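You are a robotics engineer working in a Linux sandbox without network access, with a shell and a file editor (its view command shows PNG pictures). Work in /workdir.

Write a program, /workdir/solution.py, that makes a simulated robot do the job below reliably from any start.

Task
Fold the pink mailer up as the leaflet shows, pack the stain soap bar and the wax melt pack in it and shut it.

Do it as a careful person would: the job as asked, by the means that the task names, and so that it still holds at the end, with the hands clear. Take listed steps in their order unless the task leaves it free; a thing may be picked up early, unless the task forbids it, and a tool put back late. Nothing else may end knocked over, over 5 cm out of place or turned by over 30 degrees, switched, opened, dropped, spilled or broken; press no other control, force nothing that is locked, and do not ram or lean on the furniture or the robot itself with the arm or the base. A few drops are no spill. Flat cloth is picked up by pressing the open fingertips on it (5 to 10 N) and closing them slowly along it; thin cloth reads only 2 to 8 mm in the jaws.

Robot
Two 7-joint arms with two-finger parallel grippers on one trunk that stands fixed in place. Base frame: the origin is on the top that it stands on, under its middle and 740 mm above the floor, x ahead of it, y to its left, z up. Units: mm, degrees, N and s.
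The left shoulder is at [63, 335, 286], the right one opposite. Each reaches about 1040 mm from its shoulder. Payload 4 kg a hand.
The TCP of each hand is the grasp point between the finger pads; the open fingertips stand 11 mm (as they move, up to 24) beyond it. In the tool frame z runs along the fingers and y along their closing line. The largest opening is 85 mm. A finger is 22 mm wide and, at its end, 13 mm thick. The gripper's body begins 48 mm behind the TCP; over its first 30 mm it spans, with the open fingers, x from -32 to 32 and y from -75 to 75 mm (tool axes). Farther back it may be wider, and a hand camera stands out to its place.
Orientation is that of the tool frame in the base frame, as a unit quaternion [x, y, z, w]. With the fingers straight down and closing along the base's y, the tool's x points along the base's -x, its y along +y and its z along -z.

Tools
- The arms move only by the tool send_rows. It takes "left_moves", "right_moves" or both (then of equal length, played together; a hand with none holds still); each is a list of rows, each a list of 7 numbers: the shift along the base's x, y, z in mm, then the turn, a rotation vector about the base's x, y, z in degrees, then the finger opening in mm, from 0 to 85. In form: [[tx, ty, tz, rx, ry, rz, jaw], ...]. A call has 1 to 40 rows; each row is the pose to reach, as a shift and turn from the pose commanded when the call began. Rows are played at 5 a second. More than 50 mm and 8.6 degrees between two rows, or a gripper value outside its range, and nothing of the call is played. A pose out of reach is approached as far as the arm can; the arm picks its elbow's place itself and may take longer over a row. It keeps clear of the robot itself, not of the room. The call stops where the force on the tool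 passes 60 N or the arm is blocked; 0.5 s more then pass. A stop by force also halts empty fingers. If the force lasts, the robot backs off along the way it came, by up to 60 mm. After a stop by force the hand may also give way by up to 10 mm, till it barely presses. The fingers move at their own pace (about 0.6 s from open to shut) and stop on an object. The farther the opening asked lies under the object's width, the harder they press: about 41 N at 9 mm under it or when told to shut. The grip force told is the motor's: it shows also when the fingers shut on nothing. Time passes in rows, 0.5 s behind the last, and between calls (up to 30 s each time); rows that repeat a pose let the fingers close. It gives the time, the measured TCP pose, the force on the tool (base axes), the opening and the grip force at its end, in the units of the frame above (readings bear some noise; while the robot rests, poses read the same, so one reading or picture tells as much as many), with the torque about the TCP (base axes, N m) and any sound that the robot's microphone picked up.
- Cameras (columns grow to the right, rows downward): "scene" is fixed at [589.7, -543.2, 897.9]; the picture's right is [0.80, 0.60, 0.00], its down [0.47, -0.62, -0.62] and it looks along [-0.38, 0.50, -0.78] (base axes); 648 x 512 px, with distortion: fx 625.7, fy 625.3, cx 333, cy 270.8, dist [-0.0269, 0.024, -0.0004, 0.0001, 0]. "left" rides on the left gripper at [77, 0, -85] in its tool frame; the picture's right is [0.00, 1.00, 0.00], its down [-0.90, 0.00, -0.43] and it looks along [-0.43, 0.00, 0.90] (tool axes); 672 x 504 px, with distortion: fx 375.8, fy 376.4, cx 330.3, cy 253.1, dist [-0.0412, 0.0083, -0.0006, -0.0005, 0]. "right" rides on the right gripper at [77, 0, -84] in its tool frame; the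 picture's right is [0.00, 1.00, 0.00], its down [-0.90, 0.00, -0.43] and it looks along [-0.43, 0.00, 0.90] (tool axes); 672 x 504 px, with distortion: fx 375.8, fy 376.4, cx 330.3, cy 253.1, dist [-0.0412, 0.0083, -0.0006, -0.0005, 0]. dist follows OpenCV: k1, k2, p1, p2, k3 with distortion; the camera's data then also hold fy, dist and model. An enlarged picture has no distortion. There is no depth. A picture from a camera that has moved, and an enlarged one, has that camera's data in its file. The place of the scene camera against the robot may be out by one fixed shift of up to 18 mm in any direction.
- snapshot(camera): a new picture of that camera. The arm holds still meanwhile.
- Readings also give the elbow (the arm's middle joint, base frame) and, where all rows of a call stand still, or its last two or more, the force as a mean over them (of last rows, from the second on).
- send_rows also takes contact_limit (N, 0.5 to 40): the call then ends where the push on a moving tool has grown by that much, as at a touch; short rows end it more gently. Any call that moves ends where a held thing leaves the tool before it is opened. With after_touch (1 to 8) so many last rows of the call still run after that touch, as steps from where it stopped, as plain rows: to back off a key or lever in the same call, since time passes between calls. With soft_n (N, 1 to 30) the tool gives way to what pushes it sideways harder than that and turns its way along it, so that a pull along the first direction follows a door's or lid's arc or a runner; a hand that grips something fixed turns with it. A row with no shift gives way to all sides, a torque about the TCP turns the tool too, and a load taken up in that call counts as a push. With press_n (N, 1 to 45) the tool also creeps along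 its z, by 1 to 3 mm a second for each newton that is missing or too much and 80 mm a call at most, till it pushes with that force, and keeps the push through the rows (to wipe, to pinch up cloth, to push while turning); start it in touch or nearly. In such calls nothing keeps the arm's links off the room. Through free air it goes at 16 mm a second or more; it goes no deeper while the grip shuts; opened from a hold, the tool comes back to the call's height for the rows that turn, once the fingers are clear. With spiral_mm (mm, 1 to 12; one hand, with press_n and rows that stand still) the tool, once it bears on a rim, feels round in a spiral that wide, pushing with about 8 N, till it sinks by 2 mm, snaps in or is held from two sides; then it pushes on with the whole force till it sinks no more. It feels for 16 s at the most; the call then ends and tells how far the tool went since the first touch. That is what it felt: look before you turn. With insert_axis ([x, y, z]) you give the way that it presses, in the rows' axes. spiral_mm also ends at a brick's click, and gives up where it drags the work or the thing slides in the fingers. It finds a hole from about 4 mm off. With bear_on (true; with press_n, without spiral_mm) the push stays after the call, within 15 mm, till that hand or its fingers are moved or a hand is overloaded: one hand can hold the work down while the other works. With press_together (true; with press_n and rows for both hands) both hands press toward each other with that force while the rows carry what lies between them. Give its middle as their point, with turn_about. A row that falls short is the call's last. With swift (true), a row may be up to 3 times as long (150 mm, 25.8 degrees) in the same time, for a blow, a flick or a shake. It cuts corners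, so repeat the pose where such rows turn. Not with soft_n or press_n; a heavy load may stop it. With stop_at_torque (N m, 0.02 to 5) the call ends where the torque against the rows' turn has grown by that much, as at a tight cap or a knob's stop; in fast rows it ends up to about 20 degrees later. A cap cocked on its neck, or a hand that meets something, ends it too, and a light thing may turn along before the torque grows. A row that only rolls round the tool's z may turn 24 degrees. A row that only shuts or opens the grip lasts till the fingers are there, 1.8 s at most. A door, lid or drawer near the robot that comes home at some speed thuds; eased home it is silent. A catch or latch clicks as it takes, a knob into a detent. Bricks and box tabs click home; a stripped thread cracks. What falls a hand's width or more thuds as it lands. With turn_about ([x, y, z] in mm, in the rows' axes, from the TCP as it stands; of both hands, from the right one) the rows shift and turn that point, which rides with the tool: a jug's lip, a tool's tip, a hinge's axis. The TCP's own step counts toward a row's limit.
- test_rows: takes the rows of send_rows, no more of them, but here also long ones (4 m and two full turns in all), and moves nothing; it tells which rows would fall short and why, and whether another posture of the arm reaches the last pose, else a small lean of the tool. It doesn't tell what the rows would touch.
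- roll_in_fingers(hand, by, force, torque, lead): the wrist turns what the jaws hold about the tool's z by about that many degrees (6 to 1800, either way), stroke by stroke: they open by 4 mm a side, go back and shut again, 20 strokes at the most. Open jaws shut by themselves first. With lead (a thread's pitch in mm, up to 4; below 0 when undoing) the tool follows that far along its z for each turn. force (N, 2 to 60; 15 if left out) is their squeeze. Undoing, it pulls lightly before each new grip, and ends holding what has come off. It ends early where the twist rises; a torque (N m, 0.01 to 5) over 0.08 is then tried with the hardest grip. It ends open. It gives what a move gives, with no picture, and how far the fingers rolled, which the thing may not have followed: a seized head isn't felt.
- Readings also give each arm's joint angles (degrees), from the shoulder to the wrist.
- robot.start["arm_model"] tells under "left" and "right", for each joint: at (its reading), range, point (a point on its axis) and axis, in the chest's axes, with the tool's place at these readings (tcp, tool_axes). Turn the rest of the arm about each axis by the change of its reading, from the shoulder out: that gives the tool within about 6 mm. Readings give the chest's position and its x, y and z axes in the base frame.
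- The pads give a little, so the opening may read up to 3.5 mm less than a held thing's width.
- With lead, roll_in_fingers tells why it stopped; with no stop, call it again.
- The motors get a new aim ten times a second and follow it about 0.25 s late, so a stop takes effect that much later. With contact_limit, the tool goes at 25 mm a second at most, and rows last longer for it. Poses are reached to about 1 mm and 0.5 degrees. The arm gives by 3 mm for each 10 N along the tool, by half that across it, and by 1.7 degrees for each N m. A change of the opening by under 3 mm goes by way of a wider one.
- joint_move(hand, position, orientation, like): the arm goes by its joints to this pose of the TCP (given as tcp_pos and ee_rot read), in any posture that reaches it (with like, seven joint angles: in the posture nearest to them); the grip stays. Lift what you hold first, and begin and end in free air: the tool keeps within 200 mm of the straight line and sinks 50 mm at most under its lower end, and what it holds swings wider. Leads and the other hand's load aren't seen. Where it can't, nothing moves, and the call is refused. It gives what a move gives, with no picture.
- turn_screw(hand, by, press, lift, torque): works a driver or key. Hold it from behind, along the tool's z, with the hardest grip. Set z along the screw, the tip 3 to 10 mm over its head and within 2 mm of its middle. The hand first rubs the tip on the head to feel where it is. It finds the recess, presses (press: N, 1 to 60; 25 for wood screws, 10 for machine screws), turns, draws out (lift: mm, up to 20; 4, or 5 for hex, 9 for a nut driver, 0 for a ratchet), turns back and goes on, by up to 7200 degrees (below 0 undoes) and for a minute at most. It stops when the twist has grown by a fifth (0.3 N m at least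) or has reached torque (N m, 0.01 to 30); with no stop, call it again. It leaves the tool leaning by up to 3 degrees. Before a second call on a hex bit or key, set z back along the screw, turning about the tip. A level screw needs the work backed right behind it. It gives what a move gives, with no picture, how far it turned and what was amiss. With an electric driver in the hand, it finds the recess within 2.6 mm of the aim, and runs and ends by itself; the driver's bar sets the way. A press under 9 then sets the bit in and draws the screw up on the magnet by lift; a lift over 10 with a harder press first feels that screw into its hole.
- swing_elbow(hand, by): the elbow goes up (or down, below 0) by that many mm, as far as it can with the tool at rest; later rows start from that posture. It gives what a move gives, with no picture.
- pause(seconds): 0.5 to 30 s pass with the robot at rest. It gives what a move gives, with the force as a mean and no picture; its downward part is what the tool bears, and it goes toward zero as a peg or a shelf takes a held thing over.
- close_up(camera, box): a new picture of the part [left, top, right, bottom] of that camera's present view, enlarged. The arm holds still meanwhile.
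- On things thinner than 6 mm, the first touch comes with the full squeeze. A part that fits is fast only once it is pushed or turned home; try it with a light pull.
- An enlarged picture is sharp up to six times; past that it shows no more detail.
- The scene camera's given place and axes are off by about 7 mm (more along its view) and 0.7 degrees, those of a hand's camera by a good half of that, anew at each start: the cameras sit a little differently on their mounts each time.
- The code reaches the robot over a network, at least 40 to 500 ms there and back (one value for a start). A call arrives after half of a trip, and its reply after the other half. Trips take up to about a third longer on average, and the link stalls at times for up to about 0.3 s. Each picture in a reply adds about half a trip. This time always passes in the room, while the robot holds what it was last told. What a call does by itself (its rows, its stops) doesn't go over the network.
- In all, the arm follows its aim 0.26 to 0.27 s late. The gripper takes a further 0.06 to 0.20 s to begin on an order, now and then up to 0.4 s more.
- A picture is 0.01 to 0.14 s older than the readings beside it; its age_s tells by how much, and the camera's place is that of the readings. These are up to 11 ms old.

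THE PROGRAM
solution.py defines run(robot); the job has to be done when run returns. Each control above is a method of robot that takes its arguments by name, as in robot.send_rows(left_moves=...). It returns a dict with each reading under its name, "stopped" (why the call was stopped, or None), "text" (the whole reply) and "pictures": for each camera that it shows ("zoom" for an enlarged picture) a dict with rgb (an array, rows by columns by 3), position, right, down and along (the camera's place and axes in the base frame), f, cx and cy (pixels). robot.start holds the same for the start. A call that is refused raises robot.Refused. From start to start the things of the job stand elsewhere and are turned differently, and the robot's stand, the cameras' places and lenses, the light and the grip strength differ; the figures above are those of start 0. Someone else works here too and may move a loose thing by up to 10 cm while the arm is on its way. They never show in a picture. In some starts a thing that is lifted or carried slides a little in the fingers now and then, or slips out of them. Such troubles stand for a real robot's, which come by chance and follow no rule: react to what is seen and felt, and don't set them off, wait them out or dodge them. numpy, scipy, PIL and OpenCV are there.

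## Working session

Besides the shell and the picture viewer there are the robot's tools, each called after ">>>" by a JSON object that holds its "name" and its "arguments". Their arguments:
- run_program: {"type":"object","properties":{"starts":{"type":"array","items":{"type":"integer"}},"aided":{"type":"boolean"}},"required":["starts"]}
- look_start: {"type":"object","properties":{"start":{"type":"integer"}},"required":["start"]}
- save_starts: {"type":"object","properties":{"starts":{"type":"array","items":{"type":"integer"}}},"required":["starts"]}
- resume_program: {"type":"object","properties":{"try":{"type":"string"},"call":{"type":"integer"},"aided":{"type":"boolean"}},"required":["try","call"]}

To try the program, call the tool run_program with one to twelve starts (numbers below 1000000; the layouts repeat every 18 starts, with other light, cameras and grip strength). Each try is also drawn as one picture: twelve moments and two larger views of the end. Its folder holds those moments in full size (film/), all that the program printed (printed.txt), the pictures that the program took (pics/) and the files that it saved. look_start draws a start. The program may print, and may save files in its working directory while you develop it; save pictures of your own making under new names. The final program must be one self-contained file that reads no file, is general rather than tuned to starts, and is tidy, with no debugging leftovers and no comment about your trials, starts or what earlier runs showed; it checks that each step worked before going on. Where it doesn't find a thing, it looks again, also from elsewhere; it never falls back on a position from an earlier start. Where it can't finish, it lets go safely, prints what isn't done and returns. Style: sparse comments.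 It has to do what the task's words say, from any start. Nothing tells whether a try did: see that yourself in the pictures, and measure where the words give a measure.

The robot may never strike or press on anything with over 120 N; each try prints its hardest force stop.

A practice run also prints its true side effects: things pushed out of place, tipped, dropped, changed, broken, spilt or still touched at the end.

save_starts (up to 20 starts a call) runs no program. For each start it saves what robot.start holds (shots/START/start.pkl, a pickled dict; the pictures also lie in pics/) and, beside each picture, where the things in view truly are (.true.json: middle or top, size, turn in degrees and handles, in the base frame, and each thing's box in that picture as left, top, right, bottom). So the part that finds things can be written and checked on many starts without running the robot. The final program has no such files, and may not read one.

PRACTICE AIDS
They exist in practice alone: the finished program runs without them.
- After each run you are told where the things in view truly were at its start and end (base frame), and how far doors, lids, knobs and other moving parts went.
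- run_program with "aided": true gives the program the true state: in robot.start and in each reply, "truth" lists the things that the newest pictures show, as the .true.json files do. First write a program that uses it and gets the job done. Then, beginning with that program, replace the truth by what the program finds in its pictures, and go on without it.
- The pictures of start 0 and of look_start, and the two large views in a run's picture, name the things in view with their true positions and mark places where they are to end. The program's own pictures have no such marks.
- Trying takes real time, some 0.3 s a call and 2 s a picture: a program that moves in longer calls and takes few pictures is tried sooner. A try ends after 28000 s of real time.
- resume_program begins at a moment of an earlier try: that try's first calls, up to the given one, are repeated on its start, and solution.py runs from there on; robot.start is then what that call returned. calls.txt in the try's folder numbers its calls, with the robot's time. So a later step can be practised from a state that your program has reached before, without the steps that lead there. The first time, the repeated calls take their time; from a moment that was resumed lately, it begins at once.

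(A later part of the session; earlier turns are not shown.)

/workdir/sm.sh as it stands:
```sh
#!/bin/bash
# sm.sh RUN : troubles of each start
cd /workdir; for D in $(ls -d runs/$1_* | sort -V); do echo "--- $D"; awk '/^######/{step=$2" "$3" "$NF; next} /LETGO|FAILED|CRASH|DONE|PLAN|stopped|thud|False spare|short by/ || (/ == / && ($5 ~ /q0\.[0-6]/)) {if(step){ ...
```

>>> {"name": "run_program", "arguments": {"starts": [37,43,35,24,19,25,17,6,21], "aided": true}}

```text
start 37: the program ran to its end; ended at 1227 s after 629 calls; force stops 0; side effects: none; picture: runs/088_start37/film.png
truly, at the start (base frame, mm): pink mailer middle [183.0, -58.0, 2.0], turned -138.0 degrees; stain soap bar middle [220.0, -491.0, 10.0], turned 170.0 degrees; pink mailer inside top [185.0, -61.0, 3.0], turned -138.0 degrees; wax melt pack middle [11.0, 214.0, 10.0], turned -128.0 degrees; leaflet middle [537.0, -120.0, 133.0], turned -95.0 degrees; pink mailer left lid wing middle [385.0, -119.0, 2.0], turned to 0.0 degrees (shut 90.0, open 0.0); pink mailer left back ear middle [333.0, -44.0, 2.0], turned to 0.0 degrees (shut 90.0, open 0.0); pink mailer left inner wall middle [332.0, 75.0, 2.0], turned to 0.0 degrees (shut 90.0, open 0.0); pink mailer left wall top middle [306.0, 52.0, 2.0], turned to 0.0 degrees (shut 90.0, open 0.0); pink mailer left outer wall middle [280.0, 29.0, 2.0], turned to -0.0 degrees (shut 90.0, open 0.0); pink mailer lid middle [302.0, -192.0, 2.0], turned to -0.0 degrees (shut 90.0, open 0.0); pink mailer tuck flap middle [359.0, -256.0, 2.0], turned to -0.0 degrees (shut 90.0, open 0.0); pink mailer back wall middle [243.0, -126.0, 2.0], turned to -0.0 degrees (shut 90.0, open 0.0)
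truly, at the end (base frame, mm): pink mailer middle [282.0, 95.0, 2.0], turned 90.0 degrees; pink mailer right wall top middle [283.0, 190.0, 64.0], turned to 94.3 degrees (shut 90.0, open 0.0); pink mailer left wall top middle [282.0, -1.0, 64.0], turned to 94.1 degrees (shut 90.0, open 0.0); pink mailer right front ear middle [316.0, 190.0, 32.0], turned to 89.5 degrees (shut 90.0, open 0.0); pink mailer right outer wall middle [283.0, 193.0, 33.0], turned to 89.6 degrees (shut 90.0, open 0.0); pink mailer left front ear middle [315.0, -1.0, 32.0], turned to 89.5 degrees (shut 90.0, open 0.0); pink mailer right lid wing middle [283.0, 182.0, 39.0], turned to 89.0 degrees (shut 90.0, open 0.0); pink mailer right inner wall middle [283.0, 186.0, 33.0], turned to 85.1 degrees (shut 90.0, open 0.0); pink mailer left outer wall middle [282.0, -4.0, 33.0], turned to 89.6 degrees (shut 90.0, open 0.0); pink mailer left lid wing middle [281.0, 7.0, 39.0], turned to 89.0 degrees (shut 90.0, open 0.0); pink mailer left inner wall middle [282.0, 3.0, 33.0], turned to 85.3 degrees (shut 90.0, open 0.0); leaflet middle [540.0, -120.0, 133.0], turned -94.0 degrees; pink mailer lid middle [282.0, 95.0, 62.0], turned to 91.1 degrees (shut 90.0, open 0.0); pink mailer front wall middle [342.0, 94.0, 33.0], turned to 89.1 degrees (shut 90.0, open 0.0); pink mailer tuck flap middle [339.0, 94.0, 32.0], turned to 88.5 degrees (shut 90.0, open 0.0); pink mailer back wall middle [224.0, 95.0, 33.0], turned to 91.2 degrees (shut 90.0, open 0.0)
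truly, parts that move: pink mailer left lid wing turns from 90 (shut) to 0 (open) degrees: 0 at the start, 0 to 103.1 on the way, 89 at the end; pink mailer left back ear turns from 90 (shut) to 0 (open) degrees: 0 at the start, -10.8 to 172 on the way, 89.5 at the end; pink mailer left inner wall turns from 90 (shut) to 0 (open) degrees: 0 at the start, 0 to 111.4 on the way, 85.3 at the end; pink mailer left wall top turns from 90 (shut) to 0 (open) degrees: 0 at the start, -3.6 to 98.1 on the way, 94.1 at the end; pink mailer left outer wall turns from 90 (shut) to 0 (open) degrees: -0 at the start, -0.2 to 90.5 on the way, 89.6 at the end; pink mailer lid turns from 90 (shut) to 0 (open) degrees: -0 at the start, -17.2 to 91.1 on the way, 91.1 at the end; pink mailer tuck flap turns from 90 (shut) to 0 (open) degrees: -0 at the start, -0 to 111 on the way, 88.5 at the end; pink mailer back wall turns from 90 (shut) to 0 (open) degrees: -0 at the start, -0 to 142.4 on the way, 91.2 at the end
DONE 629 1225 cpu 209

start 43: the program ran to its end; ended at 818 s after 447 calls; force stops 0; side effects: none; picture: runs/088_start43/film.png
truly, at the start (base frame, mm): pink mailer middle [45.0, 167.0, 2.0], turned -93.0 degrees; stain soap bar middle [143.0, -221.0, 10.0], turned -158.0 degrees; pink mailer inside top [49.0, 167.0, 3.0], turned -93.0 degrees; wax melt pack middle [239.0, 470.0, 10.0], turned -9.0 degrees; pink mailer tuck flap middle [310.0, 154.0, 2.0], turned to -0.0 degrees (shut 90.0, open 0.0); leaflet middle [435.0, 266.0, 133.0], turned -88.0 degrees; pink mailer right lid wing middle [220.0, 48.0, 2.0], turned to 0.0 degrees (shut 90.0, open 0.0); pink mailer lid middle [225.0, 158.0, 2.0], turned to -0.0 degrees (shut 90.0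, open 0.0); pink mailer right back ear middle [128.0, 42.0, 2.0], turned to 0.0 degrees (shut 90.0, open 0.0); pink mailer left lid wing middle [231.0, 268.0, 2.0], turned to 0.0 degrees (shut 90.0, open 0.0); pink mailer back wall middle [136.0, 163.0, 2.0], turned to -0.0 degrees (shut 90.0, open 0.0); pen pot middle [530.0, 750.0, 49.0], turned -82.0 degrees; pink mailer left back ear middle [141.0, 284.0, 2.0], turned to 0.0 degrees (shut 90.0, open 0.0); pink mailer right outer wall middle [39.0, 37.0, 2.0], turned to -0.0 degrees (shut 90.0, open 0.0); pink mailer right wall top middle [37.0, 2.0, 2.0], turned to 0.0 degrees (shut 90.0, open 0.0); pink mailer right inner wall middle [35.0, -32.0, 2.0], turned to 0.0 degrees (shut 90.0, open 0.0)
truly, at the end (base frame, mm): pink mailer middle [298.0, -281.0, 2.0], turned 95.0 degrees; stain soap bar middle [542.0, -302.0, 10.0], turned -22.0 degrees; pink mailer inside top [294.0, -281.0, 3.0], turned 95.0 degrees; wax melt pack middle [239.0, 470.0, 10.0], turned -9.0 degrees; pink mailer right wall top middle [290.0, -186.0, 64.0], turned to 92.0 degrees (shut 90.0, open 0.0); pink mailer left lid wing middle [238.0, -397.0, 122.0], turned to -0.2 degrees (shut 90.0, open 0.0); pink mailer right lid wing middle [219.0, -177.0, 122.0], turned to 0.5 degrees (shut 90.0, open 0.0); pink mailer right front ear middle [322.0, -183.0, 31.0], turned to 89.5 degrees (shut 90.0, open 0.0); pink mailer right outer wall middle [290.0, -183.0, 33.0], turned to 89.6 degrees (shut 90.0, open 0.0); pink mailer right inner wall middle [290.0, -190.0, 33.0], turned to 87.4 degrees (shut 90.0, open 0.0); pink mailer right back ear middle [255.0, -189.0, 34.0], turned to 89.5 degrees (shut 90.0, open 0.0); pink mailer left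 front ear middle [341.0, -382.0, 31.0], turned to 69.1 degrees (shut 90.0, open 0.0); pink mailer left back ear middle [269.0, -391.0, 34.0], turned to 60.8 degrees (shut 90.0, open 0.0); pink mailer lid middle [229.0, -287.0, 122.0], turned to -0.1 degrees (shut 90.0, open 0.0); pink mailer front wall middle [356.0, -276.0, 33.0], turned to 91.2 degrees (shut 90.0, open 0.0); pink mailer tuck flap middle [221.0, -288.0, 206.0], turned to 0.0 degrees (shut 90.0, open 0.0)
truly, parts that move: pink mailer tuck flap turns from 90 (shut) to 0 (open) degrees: -0 at the start, -0 to 0.4 on the way, 0 at the end; pink mailer right lid wing turns from 90 (shut) to 0 (open) degrees: 0 at the start, 0 to 0.8 on the way, 0.5 at the end; pink mailer lid turns from 90 (shut) to 0 (open) degrees: -0 at the start, -0.3 to 6.2 on the way, -0.1 at the end; pink mailer right back ear turns from 90 (shut) to 0 (open) degrees: 0 at the start, -9.6 to 131.6 on the way, 89.5 at the end; pink mailer left lid wing turns from 90 (shut) to 0 (open) degrees: 0 at the start, -0.2 to 1.4 on the way, -0.2 at the end; pink mailer back wall turns from 90 (shut) to 0 (open) degrees: -0 at the start, -0.1 to 142 on the way, 84.2 at the end; pink mailer left back ear turns from 90 (shut) to 0 (open) degrees: 0 at the start, -9.6 to 132.7 on the way, 60.8 at the end; pink mailer right outer wall turns from 90 (shut) to 0 (open) degrees: -0 at the start, -0.1 to 90.5 on the way, 89.6 at the end
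Not done from rolling the side walls on: the tabs of a side did not click home.

start 35: the program ran to its end; ended at 1257 s after 648 calls; force stops 0; side effects: none; picture: runs/088_start35/film.png
truly, at the start (base frame, mm): pink mailer middle [56.0, -164.0, 2.0], turned -89.0 degrees; stain soap bar middle [229.0, -372.0, 10.0], turned 148.0 degrees; pink mailer inside top [60.0, -164.0, 3.0], turned -89.0 degrees; wax melt pack middle [190.0, 110.0, 10.0], turned 89.0 degrees; leaflet middle [528.0, -122.0, 133.0], turned -97.0 degrees; pink mailer tuck flap middle [321.0, -158.0, 2.0], turned to -0.0 degrees (shut 90.0, open 0.0); pink mailer right lid wing middle [238.0, -270.0, 2.0], turned to 0.0 degrees (shut 90.0, open 0.0); pink mailer left lid wing middle [234.0, -50.0, 2.0], turned to 0.0 degrees (shut 90.0, open 0.0); pink mailer lid middle [235.0, -160.0, 2.0], turned to -0.0 degrees (shut 90.0, open 0.0); pink mailer right back ear middle [148.0, -283.0, 2.0], turned to 0.0 degrees (shut 90.0, open 0.0)
truly, at the end (base frame, mm): pink mailer right wall top middle [284.0, 186.0, 64.0], turned to 93.9 degrees (shut 90.0, open 0.0); pink mailer left wall top middle [275.0, -4.0, 64.0], turned to 93.2 degrees (shut 90.0, open 0.0); pink mailer right outer wall middle [284.0, 190.0, 33.0], turned to 89.6 degrees (shut 90.0, open 0.0); pink mailer right front ear middle [317.0, 185.0, 32.0], turned to 89.5 degrees (shut 90.0, open 0.0); pink mailer right lid wing middle [283.0, 179.0, 39.0], turned to 89.0 degrees (shut 90.0, open 0.0); pink mailer left front ear middle [308.0, -5.0, 32.0], turned to 89.5 degrees (shut 90.0, open 0.0); pink mailer right inner wall middle [284.0, 183.0, 33.0], turned to 85.4 degrees (shut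 90.0, open 0.0); pink mailer left outer wall middle [275.0, -7.0, 33.0], turned to 89.6 degrees (shut 90.0, open 0.0); pink mailer left lid wing middle [275.0, 4.0, 39.0], turned to 89.0 degrees (shut 90.0, open 0.0); pink mailer left inner wall middle [275.0, 0.0, 33.0], turned to 86.1 degrees (shut 90.0, open 0.0); pink mailer lid middle [279.0, 91.0, 62.0], turned to 91.1 degrees (shut 90.0, open 0.0); leaflet middle [528.0, -122.0, 133.0], turned -97.0 degrees; pink mailer front wall middle [339.0, 88.0, 33.0], turned to 89.1 degrees (shut 90.0, open 0.0); pink mailer tuck flap middle [336.0, 89.0, 32.0], turned to 88.5 degrees (shut 90.0, open 0.0); pink mailer back wall middle [221.0, 94.0, 33.0], turned to 91.2 degrees (shut 90.0, open 0.0)
truly, parts that move: pink mailer tuck flap turns from 90 (shut) to 0 (open) degrees: -0 at the start, -0 to 113.6 on the way, 88.5 at the end; pink mailer right lid wing turns from 90 (shut) to 0 (open) degrees: 0 at the start, 0 to 104.3 on the way, 89 at the end; pink mailer left lid wing turns from 90 (shut) to 0 (open) degrees: 0 at the start, 0 to 104 on the way, 89 at the end; pink mailer lid turns from 90 (shut) to 0 (open) degrees: -0 at the start, -18.3 to 91.1 on the way, 91.1 at the end; pink mailer right back ear turns from 90 (shut) to 0 (open) degrees: 0 at the start, -9 to 133.6 on the way, 89.5 at the end; pink mailer left back ear turns from 90 (shut) to 0 (open) degrees: 0 at the start, -9 to 172 on the way, 89.5 at the end; pink mailer back wall turns from 90 (shut) to 0 (open) degrees: -0 at the start, -0.1 to 141.6 on the way, 91.2 at the end; pink mailer left outer wall turns from 90 (shut) to 0 (open) degrees: -0 at the start, -0.1 to 90.5 on the way, 89.6 at the end
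DONE 648 1256 cpu 268

start 24: the program ran to its end; ended at 706 s after 379 calls; force stops 0; side effects: none; picture: runs/088_start24/film.png
truly, at the start (base frame, mm): pink mailer middle [258.0, -432.0, 2.0], turned -47.0 degrees; stain soap bar middle [497.0, -503.0, 10.0], turned 24.0 degrees; pink mailer inside top [261.0, -429.0, 3.0], turned -47.0 degrees; wax melt pack middle [120.0, -111.0, 10.0], turned 130.0 degrees; leaflet middle [583.0, -130.0, 133.0], turned -38.0 degrees; pink mailer right inner wall middle [394.0, -577.0, 2.0], turned to 0.0 degrees (shut 90.0, open 0.0); pink mailer right back ear middle [406.0, -459.0, 2.0], turned to 0.0 degrees (shut 90.0, open 0.0); pink mailer right wall top middle [371.0, -552.0, 2.0], turned to 0.0 degrees (shut 90.0, open 0.0); pink mailer right lid wing middle [465.0, -389.0, 2.0], turned to 0.0 degrees (shut 90.0, open 0.0); pink mailer right outer wall middle [347.0, -526.0, 2.0], turned to -0.0 degrees (shut 90.0, open 0.0); pink mailer tuck flap middle [451.0, -250.0, 2.0], turned to -0.0 degrees (shut 90.0, open 0.0); pink mailer left lid wing middle [314.0, -228.0, 2.0], turned to 0.0 degrees (shut 90.0, open 0.0); pink mailer right front ear middle [276.0, -581.0, 2.0], turned to -0.0 degrees (shut 90.0, open 0.0); pink mailer lid middle [389.0, -309.0, 2.0], turned to -0.0 degrees (shut 90.0, open 0.0); pink mailer back wall middle [324.0, -369.0, 2.0], turned to -0.0 degrees (shut 90.0, open 0.0); pink mailer left back ear middle [240.0, -282.0, 2.0], turned to 0.0 degrees (shut 90.0, open 0.0)
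truly, at the end (base frame, mm): pink mailer middle [320.0, -317.0, 3.0], turned 148.0 degrees; stain soap bar middle [542.0, -643.0, 10.0], turned -42.0 degrees; pink mailer inside top [318.0, -320.0, 5.0], turned 148.0 degrees; wax melt pack middle [90.0, 105.0, 10.0], turned -177.0 degrees; pink mailer left front ear middle [431.0, -335.0, 41.0], turned to 69.1 degrees (shut 90.0, open 0.0); pink mailer right inner wall middle [160.0, -218.0, 40.0], turned to 29.6 degrees (shut 90.0, open 0.0); pink mailer left back ear middle [383.0, -415.0, 42.0], turned to 64.8 degrees (shut 90.0, open 0.0); pink mailer left lid wing middle [354.0, -468.0, 115.0], turned to 0.1 degrees (shut 90.0, open 0.0); pink mailer front wall middle [355.0, -259.0, 33.0], turned to 73.7 degrees (shut 90.0, open 0.0); pink mailer lid middle [261.0, -409.0, 112.0], turned to 0.2 degrees (shut 90.0, open 0.0); pink mailer right wall top middle [182.0, -231.0, 18.0], turned to 1.2 degrees (shut 90.0, open 0.0); pink mailer back wall middle [281.0, -378.0, 32.0], turned to 65.0 degrees (shut 90.0, open 0.0); pink mailer left outer wall middle [430.0, -386.0, 3.0], turned to -3.3 degrees (shut 90.0, open 0.0); pink mailer right lid wing middle [167.0, -351.0, 111.0], turned to 0.5 degrees (shut 90.0, open 0.0); pink mailer right front ear middle [254.0, -224.0, 37.0], turned to 68.5 degrees (shut 90.0, open 0.0); pink mailer right back ear middle [204.0, -303.0, 39.0], turned to 66.4 degrees (shut 90.0, open 0.0)
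truly, parts that move: pink mailer right inner wall turns from 90 (shut) to 0 (open) degrees: 0 at the start, 0 to 95.7 on the way, 29.6 at the end; pink mailer right back ear turns from 90 (shut) to 0 (open) degrees: 0 at the start, -13.4 to 130.7 on the way, 66.4 at the end; pink mailer right wall top turns from 90 (shut) to 0 (open) degrees: 0 at the start, -4.9 to 12.2 on the way, 1.2 at the end; pink mailer right lid wing turns from 90 (shut) to 0 (open) degrees: 0 at the start, 0 to 0.7 on the way, 0.5 at the end; pink mailer right outer wall turns from 90 (shut) to 0 (open) degrees: -0 at the start, -0.9 to 60.2 on the way, 14.9 at the end; pink mailer tuck flap turns from 90 (shut) to 0 (open) degrees: -0 at the start, -0 to 0.1 on the way, 0.1 at the end; pink mailer left lid wing turns from 90 (shut) to 0 (open) degrees: 0 at the start, 0 to 0.2 on the way, 0.1 at the end; pink mailer right front ear turns from 90 (shut) to 0 (open) degrees: -0 at the start, -9.7 to 133.5 on the way, 68.5 at the end
Not done from rolling the side walls on: the finger slid off the edge of the card.

start 19: the program ran to its end; ended at 1101 s after 634 calls; force stops 0; side effects: none; picture: runs/088_start19/film.png
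truly, at the start (base frame, mm): pink mailer middle [183.0, -58.0, 2.0], turned -138.0 degrees; stain soap bar middle [220.0, -491.0, 10.0], turned 170.0 degrees; pink mailer inside top [185.0, -61.0, 3.0], turned -138.0 degrees; wax melt pack middle [11.0, 214.0, 10.0], turned -128.0 degrees; leaflet middle [537.0, -120.0, 133.0], turned -95.0 degrees; pink mailer left back ear middle [333.0, -44.0, 2.0], turned to 0.0 degrees (shut 90.0, open 0.0); pink mailer left lid wing middle [385.0, -119.0, 2.0], turned to 0.0 degrees (shut 90.0, open 0.0); pink mailer left outer wall middle [280.0, 29.0, 2.0], turned to -0.0 degrees (shut 90.0, open 0.0); pink mailer left wall top middle [306.0, 52.0, 2.0], turned to 0.0 degrees (shut 90.0, open 0.0); pink mailer left inner wall middle [332.0, 75.0, 2.0], turned to 0.0 degrees (shut 90.0, open 0.0); pink mailer back wall middle [243.0, -126.0, 2.0], turned to -0.0 degrees (shut 90.0, open 0.0); pink mailer lid middle [302.0, -192.0, 2.0], turned to -0.0 degrees (shut 90.0, open 0.0); pink mailer tuck flap middle [359.0, -256.0, 2.0], turned to -0.0 degrees (shut 90.0, open 0.0); pink mailer left front ear middle [214.0, 89.0, 2.0], turned to -0.0 degrees (shut 90.0, open 0.0); pink mailer front wall middle [123.0, 10.0, 2.0], turned to 0.0 degrees (shut 90.0, open 0.0); pink mailer right lid wing middle [220.0, -266.0, 2.0], turned to 0.0 degrees (shut 90.0, open 0.0)
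truly, at the end (base frame, mm): pink mailer middle [280.0, 200.0, 2.0], turned 80.0 degrees; stain soap bar middle [270.0, 160.0, 13.0], turned 167.0 degrees; pink mailer left wall top middle [264.0, 106.0, 64.0], turned to 92.9 degrees (shut 90.0, open 0.0); pink mailer right wall top middle [297.0, 294.0, 64.0], turned to 94.0 degrees (shut 90.0, open 0.0); pink mailer left front ear middle [298.0, 100.0, 34.0], turned to 89.5 degrees (shut 90.0, open 0.0); pink mailer left outer wall middle [263.0, 103.0, 33.0], turned to 89.6 degrees (shut 90.0, open 0.0); pink mailer left lid wing middle [264.0, 114.0, 39.0], turned to 89.0 degrees (shut 90.0, open 0.0); pink mailer right front ear middle [331.0, 288.0, 34.0], turned to 89.5 degrees (shut 90.0, open 0.0); pink mailer left inner wall middle [264.0, 110.0, 33.0], turned to 86.4 degrees (shut 90.0, open 0.0); pink mailer right outer wall middle [297.0, 297.0, 33.0], turned to 89.6 degrees (shut 90.0, open 0.0); pink mailer right lid wing middle [295.0, 286.0, 39.0], turned to 89.0 degrees (shut 90.0, open 0.0); pink mailer right inner wall middle [296.0, 290.0, 33.0], turned to 85.3 degrees (shut 90.0, open 0.0); pink mailer lid middle [280.0, 200.0, 62.0], turned to 91.1 degrees (shut 90.0, open 0.0); pink mailer front wall middle [341.0, 189.0, 33.0], turned to 85.2 degrees (shut 90.0, open 0.0); pink mailer tuck flap middle [336.0, 190.0, 32.0], turned to 88.4 degrees (shut 90.0, open 0.0); pink mailer back wall middle [223.0, 210.0, 33.0], turned to 91.2 degrees (shut 90.0, open 0.0)
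truly, parts that move: pink mailer left back ear turns from 90 (shut) to 0 (open) degrees: 0 at the start, -10.9 to 170.5 on the way, 89.5 at the end; pink mailer left lid wing turns from 90 (shut) to 0 (open) degrees: 0 at the start, -0.2 to 103.6 on the way, 89 at the end; pink mailer left outer wall turns from 90 (shut) to 0 (open) degrees: -0 at the start, -0.3 to 90.5 on the way, 89.6 at the end; pink mailer left wall top turns from 90 (shut) to 0 (open) degrees: 0 at the start, -3.5 to 100.3 on the way, 92.9 at the end; pink mailer left inner wall turns from 90 (shut) to 0 (open) degrees: 0 at the start, 0 to 111 on the way, 86.4 at the end; pink mailer back wall turns from 90 (shut) to 0 (open) degrees: -0 at the start, -0 to 142.5 on the way, 91.2 at the end; pink mailer lid turns from 90 (shut) to 0 (open) degrees: -0 at the start, -16.2 to 91.1 on the way, 91.1 at the end; pink mailer tuck flap turns from 90 (shut) to 0 (open) degrees: -0 at the start, -0.1 to 111.8 on the way, 88.4 at the end
DONE 634 1100 cpu 204

start 25: the program ran to its end; ended at 1242 s after 673 calls; force stops 0; side effects: none; picture: runs/088_start25/film.png
truly, at the start (base frame, mm): pink mailer middle [45.0, 167.0, 2.0], turned -93.0 degrees; stain soap bar middle [143.0, -221.0, 10.0], turned -158.0 degrees; pink mailer inside top [49.0, 167.0, 3.0], turned -93.0 degrees; wax melt pack middle [239.0, 470.0, 10.0], turned -9.0 degrees; pen pot middle [530.0, 750.0, 49.0], turned -82.0 degrees; leaflet middle [435.0, 266.0, 133.0], turned -88.0 degrees; pink mailer tuck flap middle [310.0, 154.0, 2.0], turned to -0.0 degrees (shut 90.0, open 0.0); pink mailer right lid wing middle [220.0, 48.0, 2.0], turned to 0.0 degrees (shut 90.0, open 0.0); pink mailer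 lid middle [225.0, 158.0, 2.0], turned to -0.0 degrees (shut 90.0, open 0.0); pink mailer right back ear middle [128.0, 42.0, 2.0], turned to 0.0 degrees (shut 90.0, open 0.0); pink mailer back wall middle [136.0, 163.0, 2.0], turned to -0.0 degrees (shut 90.0, open 0.0); pink mailer left lid wing middle [231.0, 268.0, 2.0], turned to 0.0 degrees (shut 90.0, open 0.0); pink mailer right outer wall middle [39.0, 37.0, 2.0], turned to -0.0 degrees (shut 90.0, open 0.0); pink mailer right wall top middle [37.0, 2.0, 2.0], turned to 0.0 degrees (shut 90.0, open 0.0)
truly, at the end (base frame, mm): pink mailer middle [286.0, -211.0, 2.0], turned 104.0 degrees; stain soap bar middle [293.0, -249.0, 13.0], turned -167.0 degrees; pink mailer back wall middle [230.0, -225.0, 33.0], turned to 91.2 degrees (shut 90.0, open 0.0); pink mailer lid middle [286.0, -211.0, 65.0], turned to 87.9 degrees (shut 90.0, open 0.0); pink mailer tuck flap middle [341.0, -197.0, 38.0], turned to 91.7 degrees (shut 90.0, open 0.0); pink mailer left wall top middle [310.0, -303.0, 64.0], turned to 93.7 degrees (shut 90.0, open 0.0); pink mailer right wall top middle [263.0, -118.0, 64.0], turned to 93.0 degrees (shut 90.0, open 0.0); pink mailer front wall middle [344.0, -196.0, 33.0], turned to 89.1 degrees (shut 90.0, open 0.0); pink mailer right lid wing middle [266.0, -126.0, 42.0], turned to 88.9 degrees (shut 90.0, open 0.0); pink mailer left lid wing middle [308.0, -295.0, 42.0], turned to 88.9 degrees (shut 90.0, open 0.0); pink mailer left front ear middle [342.0, -295.0, 32.0], turned to 89.5 degrees (shut 90.0, open 0.0); pink mailer right inner wall middle [264.0, -122.0, 33.0], turned to 86.4 degrees (shut 90.0, open 0.0); pink mailer right outer wall middle [262.0, -115.0, 33.0],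 turned to 89.6 degrees (shut 90.0, open 0.0); pink mailer left inner wall middle [309.0, -299.0, 33.0], turned to 85.6 degrees (shut 90.0, open 0.0); pink mailer left outer wall middle [310.0, -306.0, 33.0], turned to 89.6 degrees (shut 90.0, open 0.0)
truly, parts that move: pink mailer tuck flap turns from 90 (shut) to 0 (open) degrees: -0 at the start, -0 to 113.9 on the way, 91.7 at the end; pink mailer right lid wing turns from 90 (shut) to 0 (open) degrees: 0 at the start, -0.1 to 103.3 on the way, 88.9 at the end; pink mailer lid turns from 90 (shut) to 0 (open) degrees: -0 at the start, -15.6 to 87.9 on the way, 87.9 at the end; pink mailer right back ear turns from 90 (shut) to 0 (open) degrees: 0 at the start, -9.8 to 130.7 on the way, 89.5 at the end; pink mailer back wall turns from 90 (shut) to 0 (open) degrees: -0 at the start, -0.1 to 142 on the way, 91.2 at the end; pink mailer left lid wing turns from 90 (shut) to 0 (open) degrees: 0 at the start, -0.1 to 103.2 on the way, 88.9 at the end; pink mailer right outer wall turns from 90 (shut) to 0 (open) degrees: -0 at the start, -0.3 to 90.6 on the way, 89.6 at the end; pink mailer right wall top turns from 90 (shut) to 0 (open) degrees: 0 at the start, -3.6 to 93.9 on the way, 93 at the end
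Not done from shutting the lid on: the left hand was stopped (out of reach).

start 17: the program ran to its end; ended at 1437 s after 694 calls; force stops 0; side effects: none; picture: runs/088_start17/film.png
truly, at the start (base frame, mm): pink mailer middle [56.0, -164.0, 2.0], turned -89.0 degrees; stain soap bar middle [229.0, -372.0, 10.0], turned 148.0 degrees; pink mailer inside top [60.0, -164.0, 3.0], turned -89.0 degrees; wax melt pack middle [190.0, 110.0, 10.0], turned 89.0 degrees; leaflet middle [528.0, -122.0, 133.0], turned -97.0 degrees; pink mailer tuck flap middle [321.0, -158.0, 2.0], turned to -0.0 degrees (shut 90.0, open 0.0); pink mailer left lid wing middle [234.0, -50.0, 2.0], turned to 0.0 degrees (shut 90.0, open 0.0)
truly, at the end (base frame, mm): pink mailer left wall top middle [272.0, -180.0, 64.0], turned to 93.5 degrees (shut 90.0, open 0.0); pink mailer right wall top middle [273.0, 10.0, 64.0], turned to 93.7 degrees (shut 90.0, open 0.0); pink mailer left outer wall middle [272.0, -183.0, 33.0], turned to 89.6 degrees (shut 90.0, open 0.0); pink mailer left front ear middle [305.0, -180.0, 32.0], turned to 89.5 degrees (shut 90.0, open 0.0); pink mailer right front ear middle [306.0, 10.0, 32.0], turned to 89.5 degrees (shut 90.0, open 0.0); pink mailer left lid wing middle [272.0, -172.0, 39.0], turned to 89.0 degrees (shut 90.0, open 0.0); pink mailer right outer wall middle [273.0, 14.0, 33.0], turned to 89.6 degrees (shut 90.0, open 0.0); pink mailer left inner wall middle [272.0, -176.0, 33.0], turned to 85.8 degrees (shut 90.0, open 0.0); pink mailer right lid wing middle [273.0, 2.0, 39.0], turned to 89.0 degrees (shut 90.0, open 0.0); pink mailer right inner wall middle [273.0, 6.0, 33.0], turned to 85.7 degrees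 (shut 90.0, open 0.0); pink mailer lid middle [272.0, -85.0, 62.0], turned to 91.1 degrees (shut 90.0, open 0.0); pink mailer front wall middle [332.0, -85.0, 33.0], turned to 89.1 degrees (shut 90.0, open 0.0); pink mailer tuck flap middle [329.0, -85.0, 32.0], turned to 88.5 degrees (shut 90.0, open 0.0); pink mailer back wall middle [214.0, -85.0, 33.0], turned to 91.2 degrees (shut 90.0, open 0.0); leaflet middle [585.0, -131.0, 133.0], turned -85.0 degrees; pen pot middle [580.0, 400.0, 49.0], turned -82.0 degrees
truly, parts that move: pink mailer tuck flap turns from 90 (shut) to 0 (open) degrees: -0 at the start, -0 to 112.1 on the way, 88.5 at the end; pink mailer left lid wing turns from 90 (shut) to 0 (open) degrees: 0 at the start, -0.8 to 104.7 on the way, 89 at the end; pink mailer right lid wing turns from 90 (shut) to 0 (open) degrees: 0 at the start, 0 to 103.5 on the way, 89 at the end; pink mailer lid turns from 90 (shut) to 0 (open) degrees: -0 at the start, -17.6 to 91.1 on the way, 91.1 at the end; pink mailer left back ear turns from 90 (shut) to 0 (open) degrees: 0 at the start, -10.8 to 172 on the way, 89.5 at the end; pink mailer back wall turns from 90 (shut) to 0 (open) degrees: -0 at the start, -0.1 to 142.5 on the way, 91.2 at the end; pink mailer left outer wall turns from 90 (shut) to 0 (open) degrees: -0 at the start, -0.3 to 90.5 on the way, 89.6 at the end; pink mailer left wall top turns from 90 (shut) to 0 (open) degrees: 0 at the start, -3.7 to 97.1 on the way, 93.5 at the end
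DONE 694 1436 cpu 352

start 6: the program ran to its end; ended at 1307 s after 635 calls; force stops 0; side effects: none; picture: runs/088_start6/film.png
truly, at the start (base frame, mm): pink mailer middle [258.0, -431.0, 2.0], turned -47.0 degrees; stain soap bar middle [497.0, -502.0, 10.0], turned 24.0 degrees; pink mailer inside top [261.0, -429.0, 3.0], turned -47.0 degrees; wax melt pack middle [120.0, -111.0, 10.0], turned 130.0 degrees; leaflet middle [583.0, -130.0, 133.0], turned -38.0 degrees; pink mailer right back ear middle [406.0, -459.0, 2.0], turned to 0.0 degrees (shut 90.0, open 0.0); pink mailer left lid wing middle [314.0, -228.0, 2.0], turned to 0.0 degrees (shut 90.0, open 0.0); pink mailer right outer wall middle [347.0, -526.0, 2.0], turned to -0.0 degrees (shut 90.0, open 0.0); pink mailer right wall top middle [371.0, -552.0, 2.0], turned to 0.0 degrees (shut 90.0, open 0.0); pink mailer right inner wall middle [395.0, -577.0, 2.0], turned to 0.0 degrees (shut 90.0, open 0.0); pink mailer tuck flap middle [451.0, -250.0, 2.0], turned to -0.0 degrees (shut 90.0, open 0.0); pink mailer right lid wing middle [465.0, -388.0, 2.0], turned to 0.0 degrees (shut 90.0, open 0.0); pink mailer back wall middle [324.0, -369.0, 2.0], turned to -0.0 degrees (shut 90.0, open 0.0); pink mailer right front ear middle [276.0, -581.0, 2.0], turned to -0.0 degrees (shut 90.0, open 0.0); pink mailer lid middle [389.0, -308.0, 2.0], turned to -0.0 degrees (shut 90.0, open 0.0); pink mailer left back ear middle [240.0, -282.0, 2.0], turned to 0.0 degrees (shut 90.0, open 0.0)
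truly, at the end (base frame, mm): pink mailer middle [308.0, -336.0, 2.0], turned 69.0 degrees; pink mailer right wall top middle [343.0, -247.0, 64.0], turned to 93.7 degrees (shut 90.0, open 0.0); pink mailer left wall top middle [274.0, -425.0, 64.0], turned to 93.3 degrees (shut 90.0, open 0.0); pink mailer left front ear middle [305.0, -437.0, 32.0], turned to 89.5 degrees (shut 90.0, open 0.0); pink mailer right outer wall middle [344.0, -244.0, 33.0], turned to 89.6 degrees (shut 90.0, open 0.0); pink mailer right front ear middle [373.0, -259.0, 32.0], turned to 89.5 degrees (shut 90.0, open 0.0); pink mailer left outer wall middle [273.0, -428.0, 33.0], turned to 89.6 degrees (shut 90.0, open 0.0); pink mailer right lid wing middle [339.0, -255.0, 39.0], turned to 89.0 degrees (shut 90.0, open 0.0); pink mailer left lid wing middle [276.0, -418.0, 39.0], turned to 89.0 degrees (shut 90.0, open 0.0); pink mailer right inner wall middle [341.0, -251.0, 33.0], turned to 85.6 degrees (shut 90.0, open 0.0); pink mailer left inner wall middle [275.0, -421.0, 33.0], turned to 86.0 degrees (shut 90.0, open 0.0); pink mailer lid middle [308.0, -336.0, 62.0], turned to 91.1 degrees (shut 90.0, open 0.0); leaflet middle [611.0, -60.0, 133.0], turned -41.0 degrees; pink mailer front wall middle [364.0, -358.0, 33.0], turned to 89.1 degrees (shut 90.0, open 0.0); pink mailer tuck flap middle [361.0, -357.0, 32.0], turned to 88.5 degrees (shut 90.0, open 0.0); pink mailer back wall middle [254.0, -315.0, 33.0], turned to 91.2 degrees (shut 90.0, open 0.0)
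truly, parts that move: pink mailer right back ear turns from 90 (shut) to 0 (open) degrees: 0 at the start, -12.7 to 134.2 on the way, 89.5 at the end; pink mailer left lid wing turns from 90 (shut) to 0 (open) degrees: 0 at the start, 0 to 103.5 on the way, 89 at the end; pink mailer right outer wall turns from 90 (shut) to 0 (open) degrees: -0 at the start, -0.8 to 90.4 on the way, 89.6 at the end; pink mailer right wall top turns from 90 (shut) to 0 (open) degrees: 0 at the start, -3.5 to 95.1 on the way, 93.7 at the end; pink mailer right inner wall turns from 90 (shut) to 0 (open) degrees: 0 at the start, -12.3 to 109.9 on the way, 85.6 at the end; pink mailer tuck flap turns from 90 (shut) to 0 (open) degrees: -0 at the start, -0.4 to 110.5 on the way, 88.5 at the end; pink mailer right lid wing turns from 90 (shut) to 0 (open) degrees: 0 at the start, -0.2 to 103.4 on the way, 89 at the end; pink mailer back wall turns from 90 (shut) to 0 (open) degrees: -0 at the start, -0 to 143.6 on the way, 91.2 at the end
DONE 635 1304 cpu 292

start 21: the program ran to its end; ended at 997 s after 521 calls; force stops 0; side effects: none; picture: runs/088_start21/film.png
truly, at the start (base frame, mm): pink mailer middle [207.0, 242.0, 2.0], turned 71.0 degrees; stain soap bar middle [213.0, 535.0, 10.0], turned 166.0 degrees; pink mailer inside top [203.0, 243.0, 3.0], turned 71.0 degrees; wax melt pack middle [90.0, -93.0, 10.0], turned -126.0 degrees; pink mailer left front ear middle [253.0, 98.0, 2.0], turned to -0.0 degrees (shut 90.0, open 0.0); pink mailer front wall middle [293.0, 213.0, 2.0], turned to 0.0 degrees (shut 90.0, open 0.0); pink mailer left wall top middle [155.0, 85.0, 2.0], turned to 0.0 degrees (shut 90.0, open 0.0); pink mailer left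 outer wall middle [166.0, 118.0, 2.0], turned to -0.0 degrees (shut 90.0, open 0.0); pink mailer left inner wall middle [144.0, 53.0, 2.0], turned to 0.0 degrees (shut 90.0, open 0.0); pink mailer right inner wall middle [271.0, 430.0, 2.0], turned to 0.0 degrees (shut 90.0, open 0.0); pink mailer right front ear middle [330.0, 328.0, 2.0], turned to -0.0 degrees (shut 90.0, open 0.0); pink mailer right wall top middle [260.0, 398.0, 2.0], turned to 0.0 degrees (shut 90.0, open 0.0); pink mailer right outer wall middle [249.0, 365.0, 2.0], turned to -0.0 degrees (shut 90.0, open 0.0); pink mailer left back ear middle [84.0, 155.0, 2.0], turned to 0.0 degrees (shut 90.0, open 0.0); pink mailer back wall middle [121.0, 270.0, 2.0], turned to -0.0 degrees (shut 90.0, open 0.0)
truly, at the end (base frame, mm): pink mailer middle [285.0, 13.0, 2.0], turned 94.0 degrees; pink mailer left wall top middle [291.0, -82.0, 64.0], turned to 93.5 degrees (shut 90.0, open 0.0); pink mailer right wall top middle [279.0, 108.0, 64.0], turned to 94.0 degrees (shut 90.0, open 0.0); pink mailer left outer wall middle [291.0, -85.0, 33.0], turned to 89.6 degrees (shut 90.0, open 0.0); pink mailer left front ear middle [324.0, -80.0, 32.0], turned to 89.5 degrees (shut 90.0, open 0.0); pink mailer right front ear middle [312.0, 110.0, 32.0], turned to 89.5 degrees (shut 90.0, open 0.0); pink mailer left lid wing middle [290.0, -74.0, 39.0], turned to 89.0 degrees (shut 90.0, open 0.0); pink mailer right outer wall middle [279.0, 112.0, 33.0], turned to 89.6 degrees (shut 90.0, open 0.0); pink mailer left inner wall middle [291.0, -78.0, 33.0], turned to 85.8 degrees (shut 90.0, open 0.0); pink mailer right lid wing middle [279.0, 100.0, 39.0], turned to 89.0 degrees (shut 90.0, open 0.0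); pink mailer right inner wall middle [279.0, 104.0, 33.0], turned to 85.4 degrees (shut 90.0, open 0.0); pink mailer lid middle [285.0, 13.0, 62.0], turned to 91.1 degrees (shut 90.0, open 0.0); pink mailer front wall middle [344.0, 17.0, 33.0], turned to 89.1 degrees (shut 90.0, open 0.0); pink mailer tuck flap middle [341.0, 17.0, 32.0], turned to 88.5 degrees (shut 90.0, open 0.0); pink mailer back wall middle [227.0, 10.0, 33.0], turned to 91.2 degrees (shut 90.0, open 0.0)
truly, parts that move: pink mailer left front ear turns from 90 (shut) to 0 (open) degrees: -0 at the start, -7.8 to 172 on the way, 89.5 at the end; pink mailer front wall turns from 90 (shut) to 0 (open) degrees: 0 at the start, 0 to 141.9 on the way, 89.1 at the end; pink mailer left wall top turns from 90 (shut) to 0 (open) degrees: 0 at the start, -3.7 to 96.6 on the way, 93.5 at the end; pink mailer left outer wall turns from 90 (shut) to 0 (open) degrees: -0 at the start, -0.2 to 90.4 on the way, 89.6 at the end; pink mailer left inner wall turns from 90 (shut) to 0 (open) degrees: 0 at the start, -4 to 110.4 on the way, 85.8 at the end; pink mailer right inner wall turns from 90 (shut) to 0 (open) degrees: 0 at the start, -13 to 110.3 on the way, 85.4 at the end; pink mailer right front ear turns from 90 (shut) to 0 (open) degrees: -0 at the start, -7.8 to 133.1 on the way, 89.5 at the end; pink mailer right wall top turns from 90 (shut) to 0 (open) degrees: 0 at the start, -3.6 to 96.4 on the way, 94 at the end
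DONE 521 996 cpu 180
```

```bash
cd /workdir; N=16 W=190 ./sm.sh 088 | grep -v "as much as was asked"
```

```text
--- runs/088_start6
PLAN cpu 32 161 {walls: (361, -343, 135, 1), ears: (299, -373, 122, 0), sides: (348, -305, 135, 0), tilt: (480, -431, 102, 163), bend: (255, -255, 88, 3), shut: (314, -338, 74, 589)}
clear wax 79
    stopped in row 11 (left hand): the held thing left the tool; the commanded pose is now the measured one
LETGO 90 the left hand did not get to its place (stopped in row 11 (left hand): the held thing left the tool; clear, park, travel, require
pack wax 497
shut  592
    the left upper arm leant on something, up to 49 N, hardest press of base, trunk or arm so far: 43 N, stopped in row 10 (left hand): the arm was blocked (upper arm on something outside); 
LETGO 593 the left hand did not get to its place (stopped in row 10 (left hand): the arm was blocked (upper ar shut, tuck_wings, travel, travel, require
shut  600
DONE
--- runs/088_start17
PLAN cpu 31 141 {walls: (286, 185, 82, 29), ears: (274, 205, 76, 110), sides: (286, 185, 82, 76), tilt: (302, 196, 115, 84), bend: (252, -122, 95, 39), shut: (276, -85, 89, 61)}
pack wax 556
  == #579 purple 241,-94,542 q0.55 s0.6 err10.3,-1.7 -1.7 tilt0 
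shut  657
DONE
--- runs/088_start19
PLAN cpu 29 102 {walls: (307, 208, 79, 0), ears: (283, 227, 72, 1), sides: (291, 213, 79, 28), tilt: (315, 178, 110, 46), bend: (283, 210, 79, 46), shut: (283, 210, 79, 33)}
clear wax 72
pack stain 457
   SOUND 466 heard: thud
    stopped in row 9 (right hand): the held thing left the tool; the commanded pose is now the measured one
LETGO 466 the right hand did not get to its place (stopped in row 9 (right hand): the held thing left the tool pack, travel, travel, require
pack wax 498
LETGO 506 the wax melt pack was not caught pack, pick, require
shut  599
DONE
--- runs/088_start21
PLAN cpu 30 88 {walls: (300, 0, 90, 0), ears: (300, 0, 90, 0), sides: (300, 0, 90, 0), tilt: (389, 97, 96, 6), bend: (284, 12, 91, 13), shut: (284, 12, 91, 8)}
pack wax 389
  == #412 purple 294,-49,182 q0.60 s0.5 err-10,-0.0 -0.2 tilt0 
shut  484
DONE
--- runs/088_start24
PLAN cpu 32 141 {walls: (326, -320, 148, 48), ears: (298, -377, 122, 0), sides: (326, -320, 148, 61), tilt: (305, -362, 17, 69), bend: (259, -259, 85, 1), shut: (332, -374, 78, 643)}
clear stain 63
first_side left 249
    left hand out of reach, approached as far as the arm can: row 11 (row 11: the arm would meet the other arm; short by 10.0 mm and 0.0 degrees)
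LETGO 295 the left hand was stopped (out of reach) first_side, crease_side, move, require
    left hand out of reach, approached as far as the arm can: row 1 (row 1: the arm would meet the other arm; short by 12.0 mm and 0.0 degrees)
first_side left 302
LETGO 345 the finger slid off the edge of the card first_side, crease_side, lift_edge
first_side left 352
LETGO 368 the finger slid off the edge of the card first_side, crease_side, lift_edge
FAILED the finger slid off the edge of the card
LETGO 375 the finger slid off the edge of the card fold, fold, fold, logged, first_side, crease_side, lift_edge
--- runs/088_start25
PLAN cpu 27 165 {walls: (318, -229, 92, 0), ears: (309, -264, 92, 0), sides: (308, -253, 101, 0), tilt: (324, -221, 56, 1), bend: (276, -208, 98, 0), shut: (284, -213, 105, 88)}
raise_back  155
   route l False spare 68 11 11 rows 20 top 192 cpu 0.0
shut  595
    left hand out of reach, approached as far as the arm can: row 1 (row 1: the arm would meet the other arm; short by 20.0 mm and 0.0 degrees)
LETGO 621 the left hand was stopped (out of reach) shut, tuck_flap, move, require
    left hand out of reach, approached as far as the arm can: row 1 (row 1: the arm would meet the other arm; short by 13.0 mm and 0.0 degrees)
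shut  628
    left hand out of reach, approached as far as the arm can: row 1 (row 1: the arm would meet the other arm; short by 35.0 mm and 0.0 degrees)
    the right wrist leant on something, up to 59 N, hardest press of base, trunk or arm so far: 56 N, stopped in row 2 (right hand): the arm was blocked (hand on something outside); the comm
LETGO 631 the right hand did not get to its place (stopped in row 2 (right hand): the arm was blocked (hand on shut, tuck_wings, travel, travel, require
    the right wrist leant on something, up to 57 N, hardest press of base, trunk or arm so far: 56 N, stopped in row 2 (right hand): the arm was blocked (hand on something outside); the comm
shut  638
    left hand out of reach, approached as far as the arm can: row 2 (row 2: the arm would meet the other arm; short by 19.0 mm and 0.0 degrees), hardest press of base, trunk or arm so far: 5
LETGO 662 the left hand was stopped (out of reach) shut, tuck_flap, move, require
    left hand out of reach, approached as far as the arm can: row 2 (row 2: the arm would meet the other arm; short by 13.0 mm and 0.0 degrees), hardest press of base, trunk or arm so far: 5
--- runs/088_start35
PLAN cpu 37 113 {walls: (305, 204, 79, 0), ears: (284, 224, 72, 2), sides: (293, 208, 79, 50), tilt: (302, 197, 115, 85), bend: (279, 87, 90, 21), shut: (279, 87, 90, 40)}
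raise_back  159
  == #184 pink 300,192,474 q0.69 s1.7 err-2.5,1.9 0.3 tilt0 F=89/89 B=54/54
  == #184 pink 307,193,477 q0.68 s2.2 err-4.2,-4.7 3.1 tilt0 B=53/54
shut  611
DONE
--- runs/088_start37
PLAN cpu 32 108 {walls: (305, 204, 79, 0), ears: (286, 220, 73, 2), sides: (292, 208, 79, 49), tilt: (316, 176, 110, 45), bend: (285, 91, 91, 21), shut: (285, 91, 91, 9)}
pack stain 482
  == #507 green 278,56,182 q0.55 s0.6 err6.4,1.0 0.2 tilt0 
pack wax 507
  == #530 purple 283,119,180 q0.59 s0.5 err-1.7,0.1 0.6 tilt0 
shut  592
DONE
--- runs/088_start43
PLAN cpu 33 140 {walls: (317, -232, 93, 1), ears: (304, -249, 93, 85), sides: (305, -249, 100, 1), tilt: (318, -220, 56, 1), bend: (275, -201, 101, 67), shut: (311, -308, 80, 6)}
raise_back  151
   route l False spare 68 20 20 rows 19 top 192 cpu 0.0
first_side left 383
LETGO 403 the tabs of a side did not click home first_side, lock_side, require
first_side left 410
LETGO 436 the tabs of a side did not click home first_side, lock_side, require
FAILED the tabs of a side did not click home
LETGO 443 the tabs of a side did not click home fold, fold, fold, logged, first_side, lock_side, require
```

```bash
cd /workdir; ls; ls runs 2>/dev/null | tail -20; wc -l src/*.py; cat lg.sh sm.sh
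```

```text
__pycache__
b.sh
dev
dry.sh
dry2.sh
last.sh
lg.sh
mk.sh
pics
rl.sh
rs.py
runs
shots
side.py
sm.sh
solution.py
src
src_ctx12
src_ctx13
src_ctx14
src_ctx8
src_ctx9
start0
086_start43
086_start48
087_start22
087_start24
087_start26
087_start29
087_start33
087_start35
087_start37
087_start43
087_start48
088_start17
088_start19
088_start21
088_start24
088_start25
088_start35
088_start37
088_start43
088_start6
   347 src/a_core.py
   272 src/b_see.py
   267 src/c_plan.py
   375 src/d_fold.py
   604 src/e_job.py
   143 src/w_dbg.py
  2008 total
#!/bin/bash
# lg.sh RUNGLOB [from-pattern] [n]
cd /workdir; D=$(ls -d runs/$1 | tail -1); echo $D
sed -n "/${2:-.}/,\$p" $D/log.txt | head -${3:-60} | sed -e "${Q:-s/ q\[[^]]*\]//}" -e 's/\.[0-9]\([],]\)/\1/g' -e 's/-0\([],]\)/0\1/g' -e 's/ e\[0,0,0\]//' -e 's/ F\[0,0,0\]//' -e 's/ tip/ /' | cut -c1-${W:-150}
#!/bin/bash
# sm.sh RUN : troubles of each start
cd /workdir; for D in $(ls -d runs/$1_* | sort -V); do echo "--- $D"; awk '/^######/{step=$2" "$3" "$NF; next} /LETGO|FAILED|CRASH|DONE|PLAN|stopped|thud|False spare|short by/ || (/ == / && ($5 ~ /q0\.[0-6]/)) {if(step){print "["step"]"; step=""}; print}' $D/log.txt | sed -e "s/[]'[]//g" -e 's/\.0,/,/g' | cut -c1-${W:-170} | head -${N:-14}; done
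```

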